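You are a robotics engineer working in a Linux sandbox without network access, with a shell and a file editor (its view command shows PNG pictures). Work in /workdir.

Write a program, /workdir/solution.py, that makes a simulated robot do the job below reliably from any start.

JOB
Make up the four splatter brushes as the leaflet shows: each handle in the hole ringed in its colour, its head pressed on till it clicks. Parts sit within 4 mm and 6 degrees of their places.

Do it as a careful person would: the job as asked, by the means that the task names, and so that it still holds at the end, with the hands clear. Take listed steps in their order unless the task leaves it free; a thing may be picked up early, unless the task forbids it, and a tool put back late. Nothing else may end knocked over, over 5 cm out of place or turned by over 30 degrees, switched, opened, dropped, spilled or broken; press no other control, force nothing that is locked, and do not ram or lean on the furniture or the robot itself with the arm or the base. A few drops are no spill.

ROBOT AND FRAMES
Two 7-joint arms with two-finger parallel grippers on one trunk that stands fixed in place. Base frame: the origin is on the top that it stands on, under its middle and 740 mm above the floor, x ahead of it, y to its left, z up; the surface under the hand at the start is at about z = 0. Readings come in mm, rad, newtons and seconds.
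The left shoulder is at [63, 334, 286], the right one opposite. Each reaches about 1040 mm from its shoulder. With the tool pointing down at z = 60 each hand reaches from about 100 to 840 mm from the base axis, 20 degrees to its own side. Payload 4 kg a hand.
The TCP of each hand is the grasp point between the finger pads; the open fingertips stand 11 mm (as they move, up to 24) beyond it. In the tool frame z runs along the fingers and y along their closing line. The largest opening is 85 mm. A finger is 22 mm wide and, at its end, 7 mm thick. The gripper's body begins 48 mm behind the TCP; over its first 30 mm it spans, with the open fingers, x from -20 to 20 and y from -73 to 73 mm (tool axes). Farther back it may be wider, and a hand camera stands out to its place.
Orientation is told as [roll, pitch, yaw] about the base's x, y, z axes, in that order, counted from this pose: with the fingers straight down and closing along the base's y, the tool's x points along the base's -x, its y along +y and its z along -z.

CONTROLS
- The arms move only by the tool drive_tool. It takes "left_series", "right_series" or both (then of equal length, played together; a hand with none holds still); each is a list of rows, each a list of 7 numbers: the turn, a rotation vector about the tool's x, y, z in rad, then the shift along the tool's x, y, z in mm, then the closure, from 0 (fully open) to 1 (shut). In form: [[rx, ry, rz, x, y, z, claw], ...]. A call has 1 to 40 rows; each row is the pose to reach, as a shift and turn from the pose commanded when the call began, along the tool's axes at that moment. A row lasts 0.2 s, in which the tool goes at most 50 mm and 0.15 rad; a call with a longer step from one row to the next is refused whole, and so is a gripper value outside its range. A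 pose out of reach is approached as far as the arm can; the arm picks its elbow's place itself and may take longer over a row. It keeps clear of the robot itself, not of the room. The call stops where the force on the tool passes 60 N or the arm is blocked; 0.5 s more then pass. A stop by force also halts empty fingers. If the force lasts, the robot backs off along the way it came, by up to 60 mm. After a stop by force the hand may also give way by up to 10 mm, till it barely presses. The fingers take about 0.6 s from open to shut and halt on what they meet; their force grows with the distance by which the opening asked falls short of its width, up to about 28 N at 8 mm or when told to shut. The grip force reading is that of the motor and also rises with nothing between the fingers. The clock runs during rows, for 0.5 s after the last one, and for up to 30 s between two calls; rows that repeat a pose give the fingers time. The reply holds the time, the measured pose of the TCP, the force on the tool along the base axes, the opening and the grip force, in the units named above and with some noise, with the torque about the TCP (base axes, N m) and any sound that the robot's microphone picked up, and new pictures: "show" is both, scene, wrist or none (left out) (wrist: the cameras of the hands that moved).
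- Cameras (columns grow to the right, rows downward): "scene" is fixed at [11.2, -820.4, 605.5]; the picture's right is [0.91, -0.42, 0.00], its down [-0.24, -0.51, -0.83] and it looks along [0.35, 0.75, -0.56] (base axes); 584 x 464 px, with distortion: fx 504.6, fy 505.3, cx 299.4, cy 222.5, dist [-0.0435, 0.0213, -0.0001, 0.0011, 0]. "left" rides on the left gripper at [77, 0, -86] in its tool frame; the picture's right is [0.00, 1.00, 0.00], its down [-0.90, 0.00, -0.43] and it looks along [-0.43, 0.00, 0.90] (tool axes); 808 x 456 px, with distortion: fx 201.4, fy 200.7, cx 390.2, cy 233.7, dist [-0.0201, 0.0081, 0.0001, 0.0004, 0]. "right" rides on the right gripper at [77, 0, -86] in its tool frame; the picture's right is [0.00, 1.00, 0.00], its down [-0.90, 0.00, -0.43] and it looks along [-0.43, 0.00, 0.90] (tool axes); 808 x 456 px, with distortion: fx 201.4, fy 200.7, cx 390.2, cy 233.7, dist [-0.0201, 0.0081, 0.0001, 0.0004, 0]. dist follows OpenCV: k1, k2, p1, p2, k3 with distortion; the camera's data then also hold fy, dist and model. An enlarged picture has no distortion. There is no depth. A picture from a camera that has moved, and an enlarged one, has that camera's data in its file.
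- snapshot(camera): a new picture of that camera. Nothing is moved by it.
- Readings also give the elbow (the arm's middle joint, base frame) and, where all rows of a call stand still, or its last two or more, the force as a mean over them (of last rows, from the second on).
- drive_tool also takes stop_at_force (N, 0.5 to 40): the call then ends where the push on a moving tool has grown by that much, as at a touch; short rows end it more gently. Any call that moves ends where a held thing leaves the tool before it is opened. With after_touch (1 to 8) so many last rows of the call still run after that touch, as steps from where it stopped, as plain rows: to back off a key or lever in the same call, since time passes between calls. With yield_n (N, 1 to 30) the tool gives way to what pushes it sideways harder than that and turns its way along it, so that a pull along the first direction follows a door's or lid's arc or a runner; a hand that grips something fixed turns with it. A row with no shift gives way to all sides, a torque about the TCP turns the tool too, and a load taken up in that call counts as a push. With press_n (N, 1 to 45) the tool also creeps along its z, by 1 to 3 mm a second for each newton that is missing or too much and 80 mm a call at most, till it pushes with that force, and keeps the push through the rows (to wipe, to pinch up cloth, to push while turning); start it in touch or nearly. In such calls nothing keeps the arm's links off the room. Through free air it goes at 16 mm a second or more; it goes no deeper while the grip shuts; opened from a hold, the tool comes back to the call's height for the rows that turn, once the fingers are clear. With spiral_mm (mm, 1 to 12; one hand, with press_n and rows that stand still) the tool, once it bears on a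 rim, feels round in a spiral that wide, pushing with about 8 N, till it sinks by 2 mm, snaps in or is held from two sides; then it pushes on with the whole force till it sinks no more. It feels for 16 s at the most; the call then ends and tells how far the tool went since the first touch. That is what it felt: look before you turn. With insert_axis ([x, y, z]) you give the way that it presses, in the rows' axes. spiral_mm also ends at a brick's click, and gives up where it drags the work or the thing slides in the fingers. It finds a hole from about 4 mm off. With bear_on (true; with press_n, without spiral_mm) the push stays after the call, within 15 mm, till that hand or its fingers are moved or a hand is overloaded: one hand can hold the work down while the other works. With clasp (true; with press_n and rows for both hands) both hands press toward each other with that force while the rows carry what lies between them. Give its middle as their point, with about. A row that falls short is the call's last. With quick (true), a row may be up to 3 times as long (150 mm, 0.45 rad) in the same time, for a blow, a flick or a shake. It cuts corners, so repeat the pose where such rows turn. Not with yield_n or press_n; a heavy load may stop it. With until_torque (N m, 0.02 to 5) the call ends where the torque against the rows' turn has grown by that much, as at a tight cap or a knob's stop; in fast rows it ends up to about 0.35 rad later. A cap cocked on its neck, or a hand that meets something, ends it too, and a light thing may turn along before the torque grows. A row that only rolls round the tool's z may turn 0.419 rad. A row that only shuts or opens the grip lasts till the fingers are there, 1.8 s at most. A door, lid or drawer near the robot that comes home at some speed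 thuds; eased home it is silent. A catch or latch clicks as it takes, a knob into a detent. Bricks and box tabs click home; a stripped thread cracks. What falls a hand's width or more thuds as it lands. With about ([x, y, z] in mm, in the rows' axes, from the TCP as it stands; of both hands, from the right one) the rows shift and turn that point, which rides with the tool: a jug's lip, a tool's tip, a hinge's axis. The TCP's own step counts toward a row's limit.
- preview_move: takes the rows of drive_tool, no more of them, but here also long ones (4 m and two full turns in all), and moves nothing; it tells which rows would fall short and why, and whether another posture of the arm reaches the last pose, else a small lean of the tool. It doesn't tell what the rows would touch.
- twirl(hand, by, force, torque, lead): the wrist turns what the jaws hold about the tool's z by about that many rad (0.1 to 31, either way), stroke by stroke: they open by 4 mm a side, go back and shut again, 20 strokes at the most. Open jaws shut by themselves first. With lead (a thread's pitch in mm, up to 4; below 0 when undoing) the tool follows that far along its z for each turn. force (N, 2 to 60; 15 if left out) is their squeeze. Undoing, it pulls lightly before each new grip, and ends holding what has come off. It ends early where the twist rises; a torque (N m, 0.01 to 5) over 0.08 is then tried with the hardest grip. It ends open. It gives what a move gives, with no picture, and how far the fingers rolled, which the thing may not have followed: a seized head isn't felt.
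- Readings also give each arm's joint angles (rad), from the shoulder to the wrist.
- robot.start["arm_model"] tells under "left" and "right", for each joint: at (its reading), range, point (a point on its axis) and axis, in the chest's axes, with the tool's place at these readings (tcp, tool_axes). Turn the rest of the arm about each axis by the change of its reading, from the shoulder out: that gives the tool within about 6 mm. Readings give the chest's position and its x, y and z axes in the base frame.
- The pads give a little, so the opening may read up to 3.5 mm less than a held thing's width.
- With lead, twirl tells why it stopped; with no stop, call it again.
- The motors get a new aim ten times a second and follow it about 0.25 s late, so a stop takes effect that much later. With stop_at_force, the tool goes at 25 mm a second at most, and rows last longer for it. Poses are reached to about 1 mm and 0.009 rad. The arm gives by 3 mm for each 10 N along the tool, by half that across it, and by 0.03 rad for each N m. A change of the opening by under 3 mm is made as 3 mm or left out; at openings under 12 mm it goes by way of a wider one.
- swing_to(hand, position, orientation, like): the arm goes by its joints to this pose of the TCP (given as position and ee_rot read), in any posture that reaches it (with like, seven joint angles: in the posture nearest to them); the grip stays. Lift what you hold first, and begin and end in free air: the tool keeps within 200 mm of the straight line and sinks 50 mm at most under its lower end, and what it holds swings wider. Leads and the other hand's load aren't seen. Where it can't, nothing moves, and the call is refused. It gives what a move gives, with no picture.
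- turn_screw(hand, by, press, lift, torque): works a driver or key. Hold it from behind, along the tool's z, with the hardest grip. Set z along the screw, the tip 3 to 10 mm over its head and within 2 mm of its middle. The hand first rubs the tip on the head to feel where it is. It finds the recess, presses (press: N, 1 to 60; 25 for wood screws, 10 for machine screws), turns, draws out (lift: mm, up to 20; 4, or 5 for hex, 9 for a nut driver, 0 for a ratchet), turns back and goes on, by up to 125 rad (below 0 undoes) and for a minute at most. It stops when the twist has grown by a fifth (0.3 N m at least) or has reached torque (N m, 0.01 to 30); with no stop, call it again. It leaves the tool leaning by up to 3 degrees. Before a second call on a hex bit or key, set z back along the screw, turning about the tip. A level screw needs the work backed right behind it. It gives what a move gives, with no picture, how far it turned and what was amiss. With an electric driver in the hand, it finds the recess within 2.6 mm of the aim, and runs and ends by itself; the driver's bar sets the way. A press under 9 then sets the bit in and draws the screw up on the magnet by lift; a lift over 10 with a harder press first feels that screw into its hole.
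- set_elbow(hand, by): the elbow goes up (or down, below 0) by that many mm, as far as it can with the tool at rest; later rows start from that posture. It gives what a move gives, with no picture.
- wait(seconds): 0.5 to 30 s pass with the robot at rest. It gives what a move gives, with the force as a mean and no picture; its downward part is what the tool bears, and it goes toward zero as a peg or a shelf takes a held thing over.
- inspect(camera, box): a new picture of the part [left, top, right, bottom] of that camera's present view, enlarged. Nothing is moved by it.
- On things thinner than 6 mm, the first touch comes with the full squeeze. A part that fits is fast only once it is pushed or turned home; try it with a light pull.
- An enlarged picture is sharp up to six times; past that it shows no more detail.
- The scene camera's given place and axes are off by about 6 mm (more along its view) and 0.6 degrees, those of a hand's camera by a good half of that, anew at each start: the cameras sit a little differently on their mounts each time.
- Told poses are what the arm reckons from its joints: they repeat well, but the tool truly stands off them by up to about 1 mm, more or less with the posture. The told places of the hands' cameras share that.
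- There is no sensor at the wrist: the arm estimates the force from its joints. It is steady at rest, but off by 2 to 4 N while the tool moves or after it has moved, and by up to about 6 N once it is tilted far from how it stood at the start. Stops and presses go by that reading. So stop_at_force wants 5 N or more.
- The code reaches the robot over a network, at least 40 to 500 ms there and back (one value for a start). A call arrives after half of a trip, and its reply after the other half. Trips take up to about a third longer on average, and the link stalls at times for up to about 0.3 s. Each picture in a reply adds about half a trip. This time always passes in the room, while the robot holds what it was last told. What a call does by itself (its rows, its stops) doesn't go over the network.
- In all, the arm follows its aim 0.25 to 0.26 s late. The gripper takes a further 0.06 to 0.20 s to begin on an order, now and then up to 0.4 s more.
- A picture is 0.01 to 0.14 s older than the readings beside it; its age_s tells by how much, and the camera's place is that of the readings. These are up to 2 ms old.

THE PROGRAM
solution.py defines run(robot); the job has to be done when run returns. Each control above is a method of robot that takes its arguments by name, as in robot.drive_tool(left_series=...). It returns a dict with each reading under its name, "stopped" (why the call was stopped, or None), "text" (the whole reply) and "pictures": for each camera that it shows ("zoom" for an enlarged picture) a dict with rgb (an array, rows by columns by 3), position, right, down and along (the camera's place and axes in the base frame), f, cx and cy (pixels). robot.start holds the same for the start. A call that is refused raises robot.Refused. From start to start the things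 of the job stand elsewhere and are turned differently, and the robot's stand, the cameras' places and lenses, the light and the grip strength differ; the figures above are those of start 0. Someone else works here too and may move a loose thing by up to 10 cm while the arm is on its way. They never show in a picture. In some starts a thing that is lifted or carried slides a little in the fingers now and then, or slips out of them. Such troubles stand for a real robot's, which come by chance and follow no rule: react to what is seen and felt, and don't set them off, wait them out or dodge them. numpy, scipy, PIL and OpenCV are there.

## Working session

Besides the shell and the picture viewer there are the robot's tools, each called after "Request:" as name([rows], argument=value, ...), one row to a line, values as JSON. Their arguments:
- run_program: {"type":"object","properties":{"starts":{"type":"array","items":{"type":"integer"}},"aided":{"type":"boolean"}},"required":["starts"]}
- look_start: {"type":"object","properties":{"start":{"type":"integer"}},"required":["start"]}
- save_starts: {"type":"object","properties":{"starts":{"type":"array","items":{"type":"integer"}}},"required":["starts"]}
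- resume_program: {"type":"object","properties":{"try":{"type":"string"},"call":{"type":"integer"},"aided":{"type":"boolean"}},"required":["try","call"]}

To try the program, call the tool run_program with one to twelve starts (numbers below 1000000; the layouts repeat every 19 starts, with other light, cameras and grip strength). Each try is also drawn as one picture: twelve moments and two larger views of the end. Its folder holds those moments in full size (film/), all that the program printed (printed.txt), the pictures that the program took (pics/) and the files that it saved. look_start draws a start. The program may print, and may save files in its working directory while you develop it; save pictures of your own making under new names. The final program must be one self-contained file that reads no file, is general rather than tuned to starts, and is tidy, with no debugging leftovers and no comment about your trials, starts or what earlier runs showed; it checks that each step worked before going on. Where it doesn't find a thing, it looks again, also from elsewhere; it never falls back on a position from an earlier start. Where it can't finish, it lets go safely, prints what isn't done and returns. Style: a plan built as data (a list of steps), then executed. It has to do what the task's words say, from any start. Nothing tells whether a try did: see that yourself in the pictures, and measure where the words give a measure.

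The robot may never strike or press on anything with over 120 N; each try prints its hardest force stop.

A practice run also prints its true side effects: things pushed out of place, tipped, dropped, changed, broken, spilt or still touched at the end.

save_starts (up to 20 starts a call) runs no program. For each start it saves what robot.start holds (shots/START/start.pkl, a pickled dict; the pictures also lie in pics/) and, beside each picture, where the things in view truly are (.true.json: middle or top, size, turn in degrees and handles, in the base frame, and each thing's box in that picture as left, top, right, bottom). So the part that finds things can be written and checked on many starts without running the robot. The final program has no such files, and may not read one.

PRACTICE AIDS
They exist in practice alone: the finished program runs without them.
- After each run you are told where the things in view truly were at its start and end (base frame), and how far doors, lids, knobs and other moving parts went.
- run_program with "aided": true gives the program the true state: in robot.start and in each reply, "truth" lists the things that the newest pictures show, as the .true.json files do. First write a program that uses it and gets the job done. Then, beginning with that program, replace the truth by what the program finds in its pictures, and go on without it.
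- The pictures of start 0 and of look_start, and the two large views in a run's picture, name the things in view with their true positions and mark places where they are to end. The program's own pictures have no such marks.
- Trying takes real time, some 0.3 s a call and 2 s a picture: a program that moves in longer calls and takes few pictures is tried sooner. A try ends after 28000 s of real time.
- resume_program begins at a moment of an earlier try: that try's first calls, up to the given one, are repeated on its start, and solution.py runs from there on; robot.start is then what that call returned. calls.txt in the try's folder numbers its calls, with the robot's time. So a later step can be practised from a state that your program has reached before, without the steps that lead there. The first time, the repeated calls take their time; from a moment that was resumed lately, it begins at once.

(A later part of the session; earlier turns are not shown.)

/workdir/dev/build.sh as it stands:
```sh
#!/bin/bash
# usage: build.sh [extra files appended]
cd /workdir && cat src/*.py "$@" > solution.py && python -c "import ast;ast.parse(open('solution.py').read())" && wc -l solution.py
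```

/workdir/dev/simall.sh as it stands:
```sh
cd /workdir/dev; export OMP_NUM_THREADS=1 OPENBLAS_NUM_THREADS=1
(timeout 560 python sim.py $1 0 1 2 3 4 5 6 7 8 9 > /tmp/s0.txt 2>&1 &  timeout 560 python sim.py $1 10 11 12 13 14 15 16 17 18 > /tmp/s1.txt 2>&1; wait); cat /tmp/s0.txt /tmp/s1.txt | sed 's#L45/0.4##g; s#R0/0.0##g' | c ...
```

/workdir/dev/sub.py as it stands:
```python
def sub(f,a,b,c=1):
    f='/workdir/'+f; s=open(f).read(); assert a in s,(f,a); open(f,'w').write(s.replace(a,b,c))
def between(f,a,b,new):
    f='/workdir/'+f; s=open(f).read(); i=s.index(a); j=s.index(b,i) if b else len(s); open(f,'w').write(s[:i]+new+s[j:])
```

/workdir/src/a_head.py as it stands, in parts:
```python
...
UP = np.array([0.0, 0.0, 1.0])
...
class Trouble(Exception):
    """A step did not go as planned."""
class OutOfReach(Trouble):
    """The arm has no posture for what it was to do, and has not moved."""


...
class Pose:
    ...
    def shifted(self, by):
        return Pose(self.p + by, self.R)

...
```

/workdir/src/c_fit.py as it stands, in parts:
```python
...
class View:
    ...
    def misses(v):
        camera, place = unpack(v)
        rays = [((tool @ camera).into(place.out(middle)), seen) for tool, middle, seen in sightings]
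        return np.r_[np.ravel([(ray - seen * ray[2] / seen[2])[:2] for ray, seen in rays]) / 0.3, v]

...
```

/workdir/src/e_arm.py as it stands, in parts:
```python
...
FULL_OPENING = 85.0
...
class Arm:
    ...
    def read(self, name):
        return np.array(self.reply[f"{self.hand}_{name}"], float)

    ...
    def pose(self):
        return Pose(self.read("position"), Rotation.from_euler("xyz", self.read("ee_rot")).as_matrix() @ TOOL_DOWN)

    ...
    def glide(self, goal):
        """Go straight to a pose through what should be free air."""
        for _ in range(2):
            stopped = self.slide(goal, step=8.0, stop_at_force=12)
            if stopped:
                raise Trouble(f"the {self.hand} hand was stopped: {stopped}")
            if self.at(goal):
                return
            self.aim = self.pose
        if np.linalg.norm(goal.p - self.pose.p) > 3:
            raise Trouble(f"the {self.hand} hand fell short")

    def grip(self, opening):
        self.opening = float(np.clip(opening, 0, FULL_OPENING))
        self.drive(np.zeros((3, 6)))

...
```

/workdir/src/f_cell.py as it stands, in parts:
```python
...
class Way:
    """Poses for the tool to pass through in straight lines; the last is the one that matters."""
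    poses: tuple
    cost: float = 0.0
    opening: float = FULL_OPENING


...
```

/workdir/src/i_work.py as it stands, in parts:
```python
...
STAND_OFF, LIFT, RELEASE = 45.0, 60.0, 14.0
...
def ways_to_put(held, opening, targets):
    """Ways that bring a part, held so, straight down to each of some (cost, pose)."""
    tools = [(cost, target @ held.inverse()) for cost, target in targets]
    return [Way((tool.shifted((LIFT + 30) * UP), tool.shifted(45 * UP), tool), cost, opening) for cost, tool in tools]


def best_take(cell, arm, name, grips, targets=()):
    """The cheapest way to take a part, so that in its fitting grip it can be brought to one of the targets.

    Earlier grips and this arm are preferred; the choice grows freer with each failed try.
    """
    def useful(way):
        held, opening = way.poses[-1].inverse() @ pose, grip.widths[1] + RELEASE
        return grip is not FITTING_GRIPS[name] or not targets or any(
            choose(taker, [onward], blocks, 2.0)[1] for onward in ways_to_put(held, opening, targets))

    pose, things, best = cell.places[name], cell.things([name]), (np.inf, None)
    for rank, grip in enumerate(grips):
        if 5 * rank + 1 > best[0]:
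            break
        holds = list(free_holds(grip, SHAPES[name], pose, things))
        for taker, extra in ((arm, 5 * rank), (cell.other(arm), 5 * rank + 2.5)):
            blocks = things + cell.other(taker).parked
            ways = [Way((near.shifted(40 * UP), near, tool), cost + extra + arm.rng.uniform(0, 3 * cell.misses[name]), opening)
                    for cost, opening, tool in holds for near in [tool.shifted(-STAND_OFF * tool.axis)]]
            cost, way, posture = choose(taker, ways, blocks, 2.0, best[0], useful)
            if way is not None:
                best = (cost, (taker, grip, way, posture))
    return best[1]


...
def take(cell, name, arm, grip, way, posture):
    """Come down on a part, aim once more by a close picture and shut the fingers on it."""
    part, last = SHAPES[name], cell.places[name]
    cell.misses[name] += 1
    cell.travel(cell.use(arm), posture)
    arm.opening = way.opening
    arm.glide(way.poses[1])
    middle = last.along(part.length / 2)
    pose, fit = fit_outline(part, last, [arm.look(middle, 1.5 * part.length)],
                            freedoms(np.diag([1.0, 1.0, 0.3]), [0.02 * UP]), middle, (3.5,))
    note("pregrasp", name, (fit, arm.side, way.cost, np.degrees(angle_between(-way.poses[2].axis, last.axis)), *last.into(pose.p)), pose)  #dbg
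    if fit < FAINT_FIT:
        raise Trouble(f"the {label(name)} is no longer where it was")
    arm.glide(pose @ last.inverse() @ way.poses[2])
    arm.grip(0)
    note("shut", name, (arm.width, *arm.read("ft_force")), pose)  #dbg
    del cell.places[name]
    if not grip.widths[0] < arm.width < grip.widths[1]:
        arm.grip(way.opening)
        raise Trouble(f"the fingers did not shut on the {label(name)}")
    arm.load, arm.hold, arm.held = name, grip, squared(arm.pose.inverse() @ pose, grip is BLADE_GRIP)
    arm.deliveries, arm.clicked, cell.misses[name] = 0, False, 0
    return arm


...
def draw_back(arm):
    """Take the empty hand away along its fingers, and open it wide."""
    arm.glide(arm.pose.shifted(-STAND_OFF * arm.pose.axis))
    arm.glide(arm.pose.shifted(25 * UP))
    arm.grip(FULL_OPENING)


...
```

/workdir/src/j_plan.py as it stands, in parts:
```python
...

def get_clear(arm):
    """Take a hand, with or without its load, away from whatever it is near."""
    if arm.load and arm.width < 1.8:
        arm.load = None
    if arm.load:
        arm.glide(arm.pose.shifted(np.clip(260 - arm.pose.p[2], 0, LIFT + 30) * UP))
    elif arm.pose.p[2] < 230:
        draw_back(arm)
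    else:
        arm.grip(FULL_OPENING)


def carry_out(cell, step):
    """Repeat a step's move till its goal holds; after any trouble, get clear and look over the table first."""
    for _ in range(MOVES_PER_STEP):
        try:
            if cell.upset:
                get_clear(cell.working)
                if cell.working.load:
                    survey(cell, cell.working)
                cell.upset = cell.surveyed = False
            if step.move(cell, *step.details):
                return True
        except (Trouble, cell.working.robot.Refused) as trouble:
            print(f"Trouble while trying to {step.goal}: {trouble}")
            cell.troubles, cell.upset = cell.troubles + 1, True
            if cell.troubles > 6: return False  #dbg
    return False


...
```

```bash
cd /workdir/runs; grep -h REFUSED 0[23]*/log.txt | sed "s/swing_to it found no way there; nothing moved//; s/array//g; s/'position.*'like'//; s/{'hand': //; s/, dtype=[^)]*)//" | cut -c1-210 | head -40
```

```text
REFUSED  ('right', : ([-0.71,  0.59, -0.54,  2.08,  1.38,  0.  ,  0.03])} from [-0.56  0.67 -0.72  2.13  1.41  0.73 -0.15] [494.5, -437.1, 82.4]
REFUSED  ('right', : ([ 1.28,  0.83, -0.17,  1.5 ,  0.52,  0.16, -0.7 ])} from [1.24 0.5  0.24 1.48 0.53 0.57 0.11] [476.7, 208.4, 311.1]
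REFUSED  ('right', : ([ 1.28,  0.83, -0.17,  1.5 ,  0.52,  0.16, -0.7 ])} from [ 1.27  0.67  0.04  1.49  0.52  0.37 -0.29] [347.9, 321.9, 204.1]
REFUSED  ('right', : ([ 1.34,  0.81, -0.07,  1.54,  0.17,  0.13, -0.39])} from [1.27 0.48 0.28 1.49 0.27 0.55 0.34] [443.0, 217.9, 305.3]
REFUSED  ('right', : ([ 1.34,  0.81, -0.07,  1.54,  0.17,  0.13, -0.39])} from [ 1.31  0.64  0.11  1.51  0.23  0.34 -0.04] [324.5, 321.6, 206.0]
REFUSED  ('right', : ([ 1.28,  0.82, -0.17,  1.53,  0.57,  0.15, -0.75])} from [1.21 0.49 0.2  1.49 0.58 0.56 0.07] [478.8, 202.8, 312.1]
REFUSED  ('right', : ([ 1.28,  0.82, -0.17,  1.53,  0.57,  0.15, -0.75])} from [ 1.25  0.65  0.02  1.51  0.58  0.36 -0.34] [348.8, 316.8, 205.9]
REFUSED  ('right', : ([ 1.31,  0.82, -0.11,  1.52,  0.43,  0.12, -0.64])} from [1.28 0.48 0.28 1.49 0.47 0.55 0.15] [464.1, 213.9, 316.4]
REFUSED  ('right', : ([ 1.31,  0.82, -0.11,  1.52,  0.43,  0.12, -0.64])} from [ 1.3   0.65  0.09  1.51  0.45  0.34 -0.24] [339.8, 323.7, 208.3]
REFUSED  ('right', : ([ 1.31,  0.82, -0.11,  1.53,  0.47,  0.12, -0.68])} from [1.26 0.5  0.29 1.49 0.47 0.53 0.14] [475.7, 209.3, 310.7]
REFUSED  ('right', : ([ 1.31,  0.82, -0.11,  1.53,  0.47,  0.12, -0.68])} from [ 1.28  0.66  0.08  1.51  0.47  0.33 -0.27] [348.2, 322.4, 205.7]
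REFUSED  ('left', : ([ 0.95,  0.5 , -0.2 ,  1.86, -0.91,  0.15,  0.33])} from [ 0.79  0.53 -0.19  2.   -1.48 -0.35  0.22] [466.7, -80.9, 159.0]
REFUSED  ('right', : ([ 1.32,  0.37,  0.69,  1.05,  1.31, -0.07,  0.78])} from [ 1.3   0.46  0.65  0.95  1.67 -0.5   0.36] [437.7, 359.2, 742.5]
REFUSED  ('right', : ([ 1.36,  0.4 ,  0.99,  1.08,  1.43, -0.19,  0.63])} from [ 1.28  0.55  1.02  0.94  1.89 -0.82  0.03] [549.0, 278.6, 628.6]
REFUSED  ('right', : ([1.45, 0.25, 0.96, 1.21, 0.97, 0.44, 1.23])} from [ 1.33  0.38  0.92  1.07  1.45 -0.16  0.65] [601.7, 175.8, 813.7]
```

```bash
cd /workdir; python - <<'E'
exec(open('/workdir/dev/sub.py').read())
sub('src/f_cell.py','''    """Poses for the tool to pass through in straight lines; the last is the one that matters."""
    poses: tuple
    cost: float = 0.0
    opening: float = FULL_OPENING
''','''    """Poses for the tool to pass through in straight lines; for work on a part: above it, near, there, away."""
    poses: tuple
    cost: float = 0.0
    opening: float = FULL_OPENING

    @property
    def there(self):
        return self.poses[2]
''')
sub('src/i_work.py','''    return [Way((tool.shifted((LIFT + 30) * UP), tool.shifted(45 * UP), tool), cost, opening) for cost, tool in tools]
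''','''    return [Way((tool.shifted((LIFT + 30) * UP), tool.shifted(45 * UP), tool, tool.shifted(25 * UP - STAND_OFF * tool.axis)),
                cost, opening) for cost, tool in tools]


def way_to_take(tool, cost, opening):
    near = tool.shifted(-STAND_OFF * tool.axis)
    return Way((near.shifted(40 * UP), near, tool, tool.shifted(LIFT * UP)), cost, opening)
''')
sub('src/i_work.py','''            ways = [Way((near.shifted(40 * UP), near, tool), cost + extra + arm.rng.uniform(0, 3 * cell.misses[name]), opening)
                    for cost, opening, tool in holds for near in [tool.shifted(-STAND_OFF * tool.axis)]]
''','''            ways = [way_to_take(tool, cost + extra + arm.rng.uniform(0, 3 * cell.misses[name]), opening)
                    for cost, opening, tool in holds]
''')
sub('src/i_work.py','way.poses[-1]','way.there',9)
sub('src/i_work.py','way.poses[2]','way.there',9)
sub('src/a_head.py','"""The arm has no posture for what it was to do, and has not moved."""','"""The arm has no posture for what it was to do."""')
sub('src/e_arm.py','raise Trouble(f"the {self.hand} hand fell short")','raise OutOfReach(f"the {self.hand} hand fell short")')
between('src/j_plan.py','def get_clear','def carry_out','''def get_clear(arm):
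    """Take a hand, with or without its load, away from whatever it is near, as far as the arm can."""
    if arm.load and arm.width < 1.8:
        arm.load = None
    with contextlib.suppress(OutOfReach):
        if arm.load:
            arm.glide(arm.pose.shifted(np.clip(260 - arm.pose.p[2], 0, LIFT + 30) * UP))
        elif arm.pose.p[2] < 230:
            draw_back(arm)
    if not arm.load:
        arm.grip(FULL_OPENING)


''')
E
bash dev/simall.sh 0
```

```text
 0 red blu bla yel flaR60/0.4^ fla steL60/2.5^ ste fanR90/5.0_ fanR60/0.0^ fan rouR60/0.4^ rou | sw194 hi261 13s
 1 redL52/2.5 bluR52/5.0 blaL45/0.9 yelR52/5.0 flaR60/0.0^ fla steR110/6.6_ steR65/0.6^ ste fanR125/6.8_ fanR60/0.0^ fan rouR60/0.8^ rou | sw231 hi326 26s
 2 red blu bla yel flaR60/0.8^ fla steR90/5.0_ steR60/0.0^ ste fanL60/3.3^ fan rouR40/4.1^ rou | sw198 hi261 15s
 3 red blu bla yel flaR60/4.8^ fla steL60/2.5^ ste fanR60/0.0^ fan rouR60/0.0^ rou | sw193 hi261 14s
 4 red blu bla yel flaR60/0.8^ fla steR60/0.5^ ste fanR60/0.8^ fan rouR65/0.6^ rou | sw183 hi261 14s
 5 red blu bla yel flaR45/1.3^ fla steR60/0.0^ ste fanR60/0.8^ fan rouR45/1.7^ rou | sw183 hi269 14s
 6 red blu bla yel flaR60/0.4^ fla steL60/2.5^ ste fanR60/0.7^ fan rouR60/0.8^ rou | sw186 hi261 14s
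 7 red blu bla yel flaR110/7.9_ flaR65/0.6^ fla steR60/0.0^ ste fanR110/6.2_ fanR60/0.0^ fan rouR60/0.8^ rou | sw192 hi261 18s
 8 red blu blaL52/1.0 yel flaR60/0.0^ fla steR60/0.0^ ste fanR65/1.4^ fan rouR40/1.2^ rou | sw176 hi261 15s
 9 red blu blaL45/0.9 yelL38/1.0 flaR110/6.6_ flaL60/2.5^ flaL0/2.5 steR110/7.3_ steL60/2.5^ steL0/2.5 fanR45/1.1^ fan rouR55/0.3^ rou | sw235 hi439 25s
10 red blu bla yel flaR60/0.6^ fla steR70/10.3_ steR60/0.0^ ste fanR125/6.8_ fanR90/5.0_ fanR65/0.6^ fan rouR60/0.8^ rou | sw200 hi261 20s
11 red blu bla yelL60/1.3 flaR55/0.4^ fla steL60/2.5^ ste fanR110/6.5_ fanR60/0.0^ fan rouR55/0.3^ rou | sw205 hi261 18s
12 red bluR45/2.9 bla yelL45/1.7 flaR90/5.0_ flaR65/0.6^ fla steR90/5.0_ steR60/0.0^ ste fanR110/6.2_ fanR60/0.0^ fan rouR125/6.8_ rouR90/5.0_ rouR60/0.0^ rou | sw226 hi261 23s
13 (short) red blu bla yel flaR60/0.3^ fla steR60/5.0^ ste fanR40/1.2^ fan rouR60/2.7^ rou | sw175 hi261 15s
14 red blu bla yel flaR90/5.0_ flaR65/0.6^ fla steR60/0.0^ ste fanR60/0.0^ fan rouL60/3.7^ rou | sw197 hi376 19s
15 red blu bla yel flaR90/5.0_ flaR60/0.0^ fla steR60/0.0^ ste fanL60/4.6^ fan rouR40/3.5^ rou | sw196 hi261 17s
16 red blu bla yel flaR60/0.3^ fla steL55/3.3^ ste fanR65/5.2^ fan rouR60/2.8^ rou | sw181 hi261 14s
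17 red blu bla yel flaR60/0.0^ fla steR60/0.0^ ste fanR60/0.0^ fan rouR65/0.6^ rou | sw189 hi266 12s
18 red blu bla yel flaR60/0.8^ fla steR45/4.0^ ste fanR90/5.2_ fanR65/0.6^ fan rouR110/6.2_ rouR65/0.6^ rou | sw193 hi261 13s
```

```bash
cd /workdir; dev/build.sh dev/trace.py
```

```text
1755 solution.py
```

Request:
run_program(starts=[1,2,7,9,10,12], aided=true)

```text
start 1: the program ran to its end; ended at 2283 s after 804 calls; force stops 0; side effects: none; picture: runs/034_start1/film.png
truly, at the start (base frame, mm): brush stand middle [200.0, 101.0, 26.0], turned 126.0 degrees; red brush handle middle [292.0, 386.0, 25.0], turned 158.0 degrees; blue brush handle middle [196.0, 425.0, 25.0], turned 158.0 degrees; black brush handle middle [341.0, 367.0, 25.0], turned 158.0 degrees; yellow brush handle middle [244.0, 406.0, 25.0], turned 158.0 degrees; flat brush head middle [198.0, -88.0, 10.0], turned -152.0 degrees; stencil brush head middle [252.0, -232.0, 17.0], turned -57.0 degrees; fan brush head middle [200.0, -174.0, 13.0], turned -39.0 degrees; round brush head middle [414.0, -214.0, 7.0], turned -168.0 degrees; brush leaflet middle [549.0, 13.0, 133.0], turned -88.0 degrees; brush head board middle [285.0, -182.0, 9.0], turned -98.0 degrees; handle board middle [267.0, 396.0, 13.0], turned -112.0 degrees
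truly, at the end (base frame, mm): brush stand middle [200.0, 101.0, 26.0], turned 126.0 degrees; red brush handle middle [252.0, 28.0, 74.0], turned -128.0 degrees; blue brush handle middle [217.0, 77.0, 74.0], turned -15.0 degrees; black brush handle middle [182.0, 125.0, 74.0], turned -146.0 degrees; yellow brush handle middle [147.0, 175.0, 74.0], turned -153.0 degrees; flat brush head middle [252.0, 28.0, 143.0], turned 125.0 degrees; stencil brush head middle [217.0, 77.0, 141.0], turned -31.0 degrees; fan brush head middle [182.0, 125.0, 143.0], turned 126.0 degrees; round brush head middle [147.0, 175.0, 145.0], turned -9.0 degrees
[262] REFUSED swing_to it found no way there; nothing moved {'hand': array('right', dtype='<U5'), 'position': array([ 429.59, -311.75,  114.35]), 'orientation': array([0.  , 1.05, 1.59]), 'like': array([ 0.94,  0.92,  0.42,  1.81,  0.56,  1.16, -2.54])} from [ 1.36  0.81 -0.26  1.9   0.49  1.72  0.01] [193.7, -163.4, 199.3]
[289]    STOPPED 289 swing_to stopped (right hand): the held thing left the tool; the commanded pose is now the measured one
[289] Trouble while trying to press the flat head onto the red handle: the swing was stopped: stopped (right hand): the held thing left the tool; the commanded pose is now the measured one
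[329]    STOPPED 329 drive_tool stopped in row 8 (right hand): the held thing left the tool; the commanded pose is now the measured one
[329] Trouble while trying to press the flat head onto the red handle: the right hand was stopped: stopped in row 8 (right hand): the held thing left the tool; the commanded pose is now the measured one
[447]    STOPPED 447 swing_to stopped (right hand): the held thing left the tool; the commanded pose is now the measured one
[447] Trouble while trying to press the stencil head onto the blue handle: the swing was stopped: stopped (right hand): the held thing left the tool; the commanded pose is now the measured one
[502]    STOPPED 502 swing_to stopped (right hand): the held thing left the tool; the commanded pose is now the measured one
[502] Trouble while trying to press the stencil head onto the blue handle: the swing was stopped: stopped (right hand): the held thing left the tool; the commanded pose is now the measured one
[803] All four brushes are made up.
[803] END 803 calls 197 pics 2283.2 s; cpu 202

start 2: the program ran to its end; ended at 1506 s after 582 calls; force stops 0; side effects: none; picture: runs/034_start2/film.png
truly, at the start (base frame, mm): brush stand middle [296.0, 37.0, 26.0], turned 162.0 degrees; red brush handle middle [422.0, 378.0, 25.0], turned 174.0 degrees; blue brush handle middle [318.0, 388.0, 25.0], turned 174.0 degrees; black brush handle middle [473.0, 373.0, 25.0], turned 174.0 degrees; yellow brush handle middle [370.0, 383.0, 25.0], turned 174.0 degrees; flat brush head middle [384.0, -228.0, 13.0], turned 58.0 degrees; stencil brush head middle [307.0, -102.0, 17.0], turned 63.0 degrees; fan brush head middle [314.0, -173.0, 14.0], turned -102.0 degrees; round brush head middle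 [488.0, -142.0, 9.0], turned -49.0 degrees; handle board middle [395.0, 380.0, 13.0], turned -96.0 degrees; brush head board middle [385.0, -155.0, 9.0], turned -90.0 degrees; brush leaflet middle [633.0, 88.0, 133.0], turned -89.0 degrees
truly, at the end (base frame, mm): brush stand middle [296.0, 37.0, 26.0], turned 162.0 degrees; red brush handle middle [382.0, 9.0, 74.0], turned -114.0 degrees; blue brush handle middle [324.0, 28.0, 74.0], turned -119.0 degrees; black brush handle middle [267.0, 47.0, 74.0], turned 44.0 degrees; yellow brush handle middle [211.0, 65.0, 74.0], turned 42.0 degrees; flat brush head middle [381.0, 9.0, 143.0], turned 161.0 degrees; stencil brush head middle [324.0, 28.0, 141.0], turned -113.0 degrees; fan brush head middle [267.0, 47.0, 143.0], turned 161.0 degrees; round brush head middle [210.0, 65.0, 145.0], turned -110.0 degrees
[57] Trouble while trying to stand the red handle in its hole: the fingers did not shut on the red handle
[249]    STOPPED 249 swing_to stopped (right hand): the held thing left the tool; the commanded pose is now the measured one
[249] Trouble while trying to press the flat head onto the red handle: the swing was stopped: stopped (right hand): the held thing left the tool; the commanded pose is now the measured one
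[296]    STOPPED 296 drive_tool stopped in row 5 (right hand): the held thing left the tool; the commanded pose is now the measured one
[296] Trouble while trying to press the flat head onto the red handle: the right hand was stopped: stopped in row 5 (right hand): the held thing left the tool; the commanded pose is now the measured one
[582] All four brushes are made up.
[582] END 582 calls 155 pics 1506.3 s; cpu 147

start 7: the program ran to its end; ended at 1817 s after 649 calls; force stops 0; side effects: none; picture: runs/034_start7/film.png
truly, at the start (base frame, mm): brush stand middle [342.0, 4.0, 26.0], turned -178.0 degrees; red brush handle middle [401.0, 252.0, 25.0], turned 175.0 degrees; blue brush handle middle [298.0, 261.0, 25.0], turned 175.0 degrees; black brush handle middle [453.0, 247.0, 25.0], turned 175.0 degrees; yellow brush handle middle [350.0, 257.0, 25.0], turned 175.0 degrees; flat brush head middle [354.0, -213.0, 9.0], turned -57.0 degrees; stencil brush head middle [466.0, -304.0, 17.0], turned -120.0 degrees; fan brush head middle [322.0, -322.0, 14.0], turned -60.0 degrees; round brush head middle [334.0, -417.0, 7.0], turned -105.0 degrees; brush head board middle [387.0, -291.0, 9.0], turned -71.0 degrees; handle board middle [375.0, 254.0, 13.0], turned -95.0 degrees; brush leaflet middle [627.0, -79.0, 133.0], turned -88.0 degrees
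truly, at the end (base frame, mm): brush stand middle [342.0, 4.0, 26.0], turned -178.0 degrees; red brush handle middle [433.0, 8.0, 74.0], turned -118.0 degrees; blue brush handle middle [372.0, 6.0, 74.0], turned 17.0 degrees; black brush handle middle [312.0, 3.0, 74.0], turned 17.0 degrees; yellow brush handle middle [252.0, 1.0, 74.0], turned 45.0 degrees; flat brush head middle [433.0, 8.0, 143.0], turned -177.0 degrees; stencil brush head middle [372.0, 6.0, 141.0], turned -83.0 degrees; fan brush head middle [312.0, 3.0, 143.0], turned -177.0 degrees; round brush head middle [252.0, 1.0, 145.0], turned 88.0 degrees; pink silk middle [113.0, 709.0, 17.0], its own corners [[138.0, 771.0, 0.0], [152.0, 641.0, 0.0], [43.0, 609.0, 0.0], [46.0, 822.0, 2.0]], 43% lying open
[231]    STOPPED 231 drive_tool stopped in row 3 (right hand): the held thing left the tool; the commanded pose is now the measured one
[231] Trouble while trying to press the flat head onto the red handle: the right hand was stopped: stopped in row 3 (right hand): the held thing left the tool; the commanded pose is now the measured one
[270]    STOPPED 270 drive_tool stopped in row 2 (right hand): the held thing left the tool; the commanded pose is now the measured one
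[270] Trouble while trying to press the flat head onto the red handle: the right hand was stopped: stopped in row 2 (right hand): the held thing left the tool; the commanded pose is now the measured one
[649] All four brushes are made up.
[649] END 649 calls 170 pics 1816.9 s; cpu 167

start 9: the program ran to its end; ended at 450 s after 159 calls; force stops 0; side effects: none; picture: runs/034_start9/film.png
truly, at the start (base frame, mm): brush stand middle [248.0, -10.0, 26.0], turned -131.0 degrees; red brush handle middle [334.0, 280.0, 25.0], turned 167.0 degrees; blue brush handle middle [232.0, 303.0, 25.0], turned 167.0 degrees; black brush handle middle [384.0, 268.0, 25.0], turned 167.0 degrees; yellow brush handle middle [283.0, 291.0, 25.0], turned 167.0 degrees; flat brush head middle [384.0, -172.0, 7.0], turned 46.0 degrees; stencil brush head middle [187.0, -181.0, 14.0], turned 149.0 degrees; fan brush head middle [258.0, -178.0, 15.0], turned 21.0 degrees; round brush head middle [192.0, -245.0, 12.0], turned 100.0 degrees; brush leaflet middle [539.0, -59.0, 133.0], turned -90.0 degrees; brush head board middle [281.0, -242.0, 9.0], turned -92.0 degrees; handle board middle [308.0, 285.0, 13.0], turned -103.0 degrees
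truly, at the end (base frame, mm): brush stand middle [248.0, -10.0, 26.0], turned -131.0 degrees; red brush handle middle [306.0, 58.0, 74.0], turned 67.0 degrees; blue brush handle middle [268.0, 13.0, 74.0], turned 90.0 degrees; black brush handle middle [325.0, 60.0, 103.0], turned -11.0 degrees; yellow brush handle middle [285.0, 291.0, 25.0], turned 167.0 degrees; flat brush head middle [384.0, -172.0, 7.0], turned 46.0 degrees; stencil brush head middle [187.0, -181.0, 14.0], turned 149.0 degrees; fan brush head middle [258.0, -178.0, 15.0], turned 21.0 degrees; round brush head middle [192.0, -245.0, 12.0], turned 100.0 degrees; brush leaflet middle [539.0, -59.0, 133.0], turned -90.0 degrees; handle board middle [310.0, 285.0, 13.0], turned -103.0 degrees; brush head board middle [281.0, -242.0, 9.0], turned -92.0 degrees
 1.89 -2.22] [215.3, 430.2, 638.2]
[122] REFUSED swing_to it found no way there; nothing moved {'hand': array('left', dtype='<U4'), 'position': array([155.01, 242.42, 670.55]), 'orientation': array([1.63, 0.6 , 0.9 ]), 'like': array([-2.43, -1.43,  0.01,  1.37,  0.  ,  1.59, -0.96])} from [-1.96 -0.9  -0.86  1.45  0.62  1.85 -1.78] [127.2, 374.7, 639.6]
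[123] REFUSED swing_to it found no way there; nothing moved {'hand': array('left', dtype='<U4'), 'position': array([155.01, 242.42, 670.55]), 'orientation': array([1.63, 0.6 , 0.9 ]), 'like': array([-2.43, -1.43,  0.01,  1.37,  0.  ,  1.59, -0.96])} from [-1.88 -0.95 -0.82  1.4   0.65  1.94 -1.81] [118.3, 324.0, 646.1]
[124] REFUSED swing_to it found no way there; nothing moved {'hand': array('left', dtype='<U4'), 'position': array([155.01, 242.42, 670.55]), 'orientation': array([1.63, 0.6 , 0.9 ]), 'like': array([-2.43, -1.43,  0.01,  1.37,  0.  ,  1.59, -0.96])} from [-1.84 -0.98 -0.82  1.38  0.65  1.99 -1.82] [116.5, 298.9, 643.0]
[125] REFUSED swing_to it found no way there; nothing moved {'hand': array('left', dtype='<U4'), 'position': array([155.01, 242.42, 670.55]), 'orientation': array([1.63, 0.6 , 0.9 ]), 'like': array([-2.43, -1.43,  0.01,  1.37,  0.  ,  1.59, -0.96])} from [-1.85 -1.02 -0.79  1.36  0.62  1.98 -1.79] [120.2, 287.5, 640.1]
[136] Trouble while trying to stand the black handle in its hole: the black handle is not where it was in the fingers
[142] Trouble while trying to stand the black handle in its hole: no free way for the arm
[143] Trouble while trying to stand the black handle in its hole: no free way for the arm
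[144] Trouble while trying to stand the black handle in its hole: no free way for the arm
[145] Trouble while trying to stand the black handle in its hole: no free way for the arm
[146] Trouble while trying to stand the black handle in its hole: no free way for the arm
[147] Trouble while trying to stand the black handle in its hole: no free way for the arm
[154] Not done: stand the black handle in its hole
[154] Not done: stand the yellow handle in its hole
[154] Not done: press the flat head onto the red handle
[154] Not done: press the stencil head onto the blue handle
[154] Not done: press the fan head onto the black handle
[154] Not done: press the round head onto the yellow handle
[154] Not done: check the flat brush once more
[154] Not done: check the stencil brush once more
[154] Not done: check the fan brush once more
[154] END 154 calls 37 pics 449.7 s; cpu 48

start 10: the program ran to its end; ended at 1375 s after 550 calls; force stops 0; side effects: none; picture: runs/034_start10/film.png
truly, at the start (base frame, mm): brush stand middle [263.0, 93.0, 26.0], turned -165.0 degrees; red brush handle middle [415.0, 298.0, 25.0], turned 162.0 degrees; blue brush handle middle [317.0, 331.0, 25.0], turned 162.0 degrees; black brush handle middle [465.0, 282.0, 25.0], turned 162.0 degrees; yellow brush handle middle [366.0, 315.0, 25.0], turned 162.0 degrees; flat brush head middle [410.0, -146.0, 14.0], turned 170.0 degrees; stencil brush head middle [483.0, -184.0, 9.0], turned -82.0 degrees; fan brush head middle [299.0, -238.0, 13.0], turned -67.0 degrees; round brush head middle [372.0, -91.0, 7.0], turned -97.0 degrees; handle board middle [390.0, 306.0, 13.0], turned -108.0 degrees; brush leaflet middle [642.0, 65.0, 133.0], turned -87.0 degrees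; brush head board middle [385.0, -205.0, 9.0], turned -90.0 degrees
truly, at the end (base frame, mm): brush stand middle [263.0, 93.0, 26.0], turned -165.0 degrees; red brush handle middle [350.0, 117.0, 74.0], turned -122.0 degrees; blue brush handle middle [292.0, 101.0, 74.0], turned -32.0 degrees; black brush handle middle [234.0, 85.0, 74.0], turned 52.0 degrees; yellow brush handle middle [177.0, 68.0, 74.0], turned 55.0 degrees; flat brush head middle [350.0, 117.0, 143.0], turned -164.0 degrees; stencil brush head middle [292.0, 101.0, 141.0], turned -75.0 degrees; fan brush head middle [234.0, 85.0, 143.0], turned -164.0 degrees; round brush head middle [177.0, 68.0, 145.0], turned 60.0 degrees
[450]    STOPPED 450 drive_tool stopped in row 8 (right hand): the held thing left the tool; the commanded pose is now the measured one
[450] Trouble while trying to press the round head onto the yellow handle: the right hand was stopped: stopped in row 8 (right hand): the held thing left the tool; the commanded pose is now the measured one
[550] All four brushes are made up.
[550] END 550 calls 137 pics 1375.1 s; cpu 99

start 12: the program ran to its end; ended at 1908 s after 700 calls; force stops 0; side effects: none; picture: runs/034_start12/film.png
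truly, at the start (base frame, mm): brush stand middle [285.0, -12.0, 26.0], turned -11.0 degrees; red brush handle middle [320.0, 262.0, 25.0], turned 148.0 degrees; blue brush handle middle [232.0, 317.0, 25.0], turned 148.0 degrees; black brush handle middle [365.0, 235.0, 25.0], turned 148.0 degrees; yellow brush handle middle [276.0, 290.0, 25.0], turned 148.0 degrees; flat brush head middle [405.0, -271.0, 15.0], turned 89.0 degrees; stencil brush head middle [313.0, -224.0, 17.0], turned -152.0 degrees; fan brush head middle [321.0, -306.0, 16.0], turned -62.0 degrees; round brush head middle [238.0, -292.0, 11.0], turned 154.0 degrees; brush leaflet middle [592.0, -88.0, 133.0], turned -87.0 degrees; brush head board middle [338.0, -279.0, 9.0], turned -78.0 degrees; handle board middle [298.0, 276.0, 13.0], turned -122.0 degrees
truly, at the end (base frame, mm): brush stand middle [285.0, -12.0, 26.0], turned -11.0 degrees; red brush handle middle [196.0, 5.0, 74.0], turned -152.0 degrees; blue brush handle middle [255.0, -6.0, 74.0], turned 141.0 degrees; black brush handle middle [315.0, -17.0, 74.0], turned -132.0 degrees; yellow brush handle middle [373.0, -28.0, 74.0], turned -108.0 degrees; flat brush head middle [196.0, 5.0, 143.0], turned -11.0 degrees; stencil brush head middle [255.0, -6.0, 141.0], turned 77.0 degrees; fan brush head middle [314.0, -17.0, 143.0], turned 170.0 degrees; round brush head middle [373.0, -28.0, 145.0], turned 90.0 degrees
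[700] All four brushes are made up.
[700] END 700 calls 167 pics 1907.9 s; cpu 143
```

```bash
cd /workdir/runs; for d in 034_start1 034_start2 034_start7 034_start10 034_start12; do echo == $d; grep -E "pregrasp|shut|STOPPED|down|Trouble.*shut" $d/log.txt | sed 's/the commanded.*//; s/at \[.*\] tilt/tilt/' | cut -c1-170 | grep -vE "(blue|black|yellow) " | awk '!/shut/ || /Trouble/ {printf "\n%s", $0; next} {printf " | w %s%s", $6, $7}' | sed 's/yaw [-0-9.]*//g; s/pregrasp//' | grep -vE "down|0\. +[-0-9. ]+\] tilt [0-3]\."; done | cut -c1-175
```

```text
== 034_start1

[56 p18 163s]  red [ 0.6   1.    2.5  52.    0.16 -0.05 -0.25] tilt 90.5  err [0.8 0.7 0.6] true tilt 90  | w [14.0.3
[258 p69 747s]  fltilt 108.6  err [ 0.4 -0.  -0.1] true tilt 109  | w 108.6yaw
[285 p74 826s]  fltilt 0.1  err [-0.2 -0.  -0.8] true tilt 0  | w 0.1yaw
   STOPPED 289 swing_to stopped (right hand): the held thing left the tool; 
[326 p87 960s]  fltilt 99.0  err [-0.6  1.  -0.3] true tilt 99  | w 99.0yaw
   STOPPED 329 drive_tool stopped in row 8 (right hand): the held thing left the tool; 
[359 p97 1074s]  fltilt 89.3  err [-0.1 -0.1  0.1] true tilt 89  | w 89.3yaw
[383 p102 1146s]  fltilt 89.1  err [0.8 0.3 0.1] true tilt 89  | w 89.1yaw
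[408 p107 1218s]  fltilt 0.4  err [ 0.4  0.9 -0.3] true tilt 0  | w 0.4yaw
[443 p115 1325s]  stencil [  0.49  -1.     6.6  110.    -0.34   0.02   0.33] tilt 92.2  err [ 0.4  0.8 -0.4] true tilt 91  | w [17.7-0.7
   STOPPED 447 swing_to stopped (right hand): the held thing left the tool; 
[472 p124 1412s]  stencil [ 0.36 -1.    5.8  90.    0.03  0.1  -0.07] tilt 88.6  err [-0.5  0.5 -0.3] true tilt 89  | w [17.2-2.3
[496 p129 1481s]  stencil [ 0.35 -1.    0.64 65.   -0.09  0.19 -0.44] tilt 88.8  err [ 0.5  1.1 -0.3] true tilt 89  | w [16.90.
   STOPPED 502 swing_to stopped (right hand): the held thing left the tool; 
[538 p142 1604s]  stencil [ 0.43 -1.    7.2  70.    0.28  0.13  0.77] tilt 92.3  err [-0.4 -0.3  0.1] true tilt 93  | w [16.9-0.6
[561 p147 1671s]  stencil [ 0.37 -1.    0.   60.   -0.07  0.17 -0.41] tilt 88.9  err [0.7 0.3 0.2] true tilt 89  | w [16.9-2.3
[624 p160 1836s]  fan [  0.45  -1.     6.8  125.    -0.07   0.01  -0.07] tilt 109.1  err [0.3 0.4 0.3] true tilt 109  | w [17.2-3.3
[655 p165 1911s]  fan [ 0.34  1.    2.5  60.   -0.16 -0.    0.86] tilt 96.2  err [-0.3 -0.3  0.9] true tilt 96  | w [17.20.1
[725 p178 2081s]  round [ 0.36 -1.    0.65 60.    0.    0.09  0.34] tilt 98.9  err [ 0.1 -0.2 -0.1] true tilt 99  | w [16.4-1.
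== 034_start2

[54 p18 132s]  red [ 0.56  1.    0.3  52.    0.03 -0.05 -0.23] tilt 90.1  err [-0.4  0.5  0.2] true tilt 90  | w [22.80.7
Trouble while trying to stand the red handle in its hole: the fingers did not shut on the red handle
[77 p24 196s]  red [ 0.58  1.    1.83 52.   -0.27 -0.08 -0.6 ] tilt 90.4  err [-0.5  0.2 -0.3] true tilt 90  | w [13.91.7
[244 p72 639s]  fltilt 107.9  err [-0.5 -0.3  0.7] true tilt 108  | w 107.9yaw
   STOPPED 249 swing_to stopped (right hand): the held thing left the tool; 
[293 p88 785s]  fltilt 98.8  err [-0.1 -0.9  0.2] true tilt 99  | w 98.8yaw
   STOPPED 296 drive_tool stopped in row 5 (right hand): the held thing left the tool; 
[322 p97 868s]  fltilt 98.6  err [-1.3 -0.9 -0. ] true tilt 99  | w 98.6yaw
[346 p102 929s]  fltilt 0.3  err [-0.2  0.1 -0.1] true tilt 0  | w 0.3yaw
[380 p110 1012s]  stencil [ 0.37 -1.    4.04 65.    0.04  0.04 -0.38] tilt 91.5  err [-0.  -0.5  0.2] true tilt 91  | w [16.8-0.1
[447 p123 1176s]  fan [ 0.29  1.    3.3  60.   -0.14  0.11 -0.2 ] tilt 102.1  err [ 1.1 -0.1  0.7] true tilt 102  | w [17.2-2.7
[513 p136 1338s]  round [ 0.47 -1.    4.   60.   -0.14  0.28  0.03] tilt 106.7  err [0.3 0.1 0.4] true tilt 107  | w [16.5-3.7
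== 034_start7

[53 p18 147s]  red [ 0.47  1.    0.4  45.    0.45 -0.16 -0.14] tilt 89.3  err [ 0.7  0.1 -0.7] true tilt 90  | w [14.10.1
[228 p68 672s]  fltilt 92.2  err [ 0.5  0.2 -0.4] true tilt 92  | w 92.2yaw
   STOPPED 231 drive_tool stopped in row 3 (right hand): the held thing left the tool; 
[267 p81 798s]  fltilt 93.6  err [-0.2 -0.4 -0.1] true tilt 93  | w 93.6yaw
   STOPPED 270 drive_tool stopped in row 2 (right hand): the held thing left the tool; 
[309 p97 930s]  fltilt 95.1  err [ 0.6  0.2 -0.1] true tilt 95  | w 95.1yaw
[337 p102 1003s]  fltilt 98.1  err [ 1.1 -0.2  0. ] true tilt 99  | w 98.1yaw
[366 p107 1087s]  fltilt 0.8  err [-0.3 -1.   0.5] true tilt 0  | w 0.8yaw
[400 p115 1177s]  stencil [ 0.31 -1.    0.   60.   -0.08  0.14 -0.66] tilt 90.7  err [-0.6  1.   0.2] true tilt 91  | w [16.72.5
[465 p128 1342s]  fan [  0.36  -1.     6.2  110.     0.2   -0.07  -0.26] tilt 102.1  err [-0.4  0.9  0.6] true tilt 102  | w [17.11.1
[489 p133 1411s]  fan [ 0.37 -1.    5.   90.    0.04  0.06 -0.49] tilt 96.4  err [0.5 0.  0.5] true tilt 96  | w [17.10.1
[515 p138 1472s]  fan [ 0.32 -1.    1.4  65.   -0.26  0.06 -0.29] tilt 96.3  err [0.1 0.4 0.4] true tilt 96  | w [17.10.6
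[577 p151 1626s]  round [ 0.29 -1.    0.8  60.   -0.24  0.14  0.28] tilt 97.7  err [-0.2  0.1 -0. ] true tilt 98  | w [17.10.3
== 034_start10

[55 p18 148s]  red [ 0.57  1.    1.2  52.    0.17 -0.02  0.19] tilt 90.0  err [0.5 0.5 0.1] true tilt 90  | w [14.0.4
[225 p62 595s]  fltilt 101.6  err [-1.3 -1.7  1. ] true tilt 101  | w 101.6yaw
[251 p67 656s]  fltilt 0.4  err [-0.8 -1.   0.1] true tilt 0  | w 0.4yaw
[288 p75 736s]  stencil [ 0.31 -1.    4.88 60.    0.77  0.29 -1.17] tilt 90.4  err [-0.1  0.8  1.1] true tilt 91  | w [16.74.6
[351 p89 894s]  fan [  0.44  -1.     7.05 125.     0.18  -0.11  -0.43] tilt 112.0  err [-0.  -0.8  0.3] true tilt 111  | w [17.30.6
[379 p94 968s]  fan [ 0.3   1.    3.56 65.   -1.07  0.41  0.31] tilt 96.1  err [-0.7  0.7  0.7] true tilt 96  | w [17.30.
[447 p108 1118s]  round [ 0.29 -1.    0.62 60.    1.11  0.2  -0.88] tilt 98.1  err [-1.1 -0.1  0.4] true tilt 98  | w [17.33.1
   STOPPED 450 drive_tool stopped in row 8 (right hand): the held thing left the tool; 
[478 p118 1206s]  round [ 0.32 -1.    0.8  60.    0.78  0.27 -0.41] tilt 98.9  err [-1.2  0.1  0.3] true tilt 99  | w [16.53.3
== 034_start12

[54 p18 148s]  red [ 0.59  1.    0.4  45.    0.36  0.01 -0.58] tilt 89.4  err [ 0.3  1.5 -1. ] true tilt 90  | w [14.0.9
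[229 p64 652s]  fltilt 101.2  err [-0.3 -0.5 -0.1] true tilt 101  | w 101.2yaw
[252 p69 724s]  fltilt 98.2  err [ 0.2  0.1 -0.5] true tilt 99  | w 98.2yaw
[275 p74 791s]  fltilt 97.9  err [0.3 0.4 0.6] true tilt 99  | w 97.9yaw
[298 p79 858s]  fltilt 98.4  err [-0.4 -0.2  0.4] true tilt 99  | w 98.4yaw
[321 p84 921s]  fltilt 98.4  err [-0.6  0.1  0.6] true tilt 99  | w 98.4yaw
[347 p89 992s]  fltilt 0.9  err [ 0.7 -0.9  0.2] true tilt 0  | w 0.9yaw
[381 p97 1076s]  stencil [ 0.32 -1.    5.   90.   -0.67  0.16 -1.05] tilt 90.3  err [ 0.7  0.2 -0.8] true tilt 91  | w [18.3-1.3
[405 p102 1137s]  stencil [ 0.37 -1.    3.5  65.   -0.64  0.02  0.08] tilt 90.6  err [ 0.3 -0.3  0.3] true tilt 91  | w [16.8-1.6
[464 p115 1290s]  fan [  0.39  -1.     6.2  110.    -0.27   0.02   0.11] tilt 90.6  err [0.3 0.4 0.9] true tilt 91  | w [17.2-0.4
[491 p120 1359s]  fan [ 0.33  1.    3.3  60.   -2.51  0.33  0.4 ] tilt 95.5  err [1.  1.1 0.4] true tilt 96  | w [16.81.8
[558 p133 1539s]  round [  0.44  -1.     6.8  125.    -0.46  -0.08  -0.29] tilt 110.3  err [ 0.5  0.1 -0.1] true tilt 111  | w [17.2-1.
[581 p138 1603s]  round [ 0.44 -1.    5.   90.   -0.59  0.16  0.01] tilt 97.5  err [-0.1  0.7 -0.1] true tilt 98  | w [17.6-2.2
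[604 p143 1667s]  round [ 0.39 -1.    5.   90.   -0.48  0.14 -0.57] tilt 97.3  err [ 0.2 -0.1 -0.4] true tilt 98  | w [17.6-1.8
[627 p148 1725s]  round [ 0.38 -1.    4.39 60.   -0.67  0.15  0.45] tilt 97.5  err [-0.4  0.6  0.1] true tilt 98  | w [16.8-1.6
```

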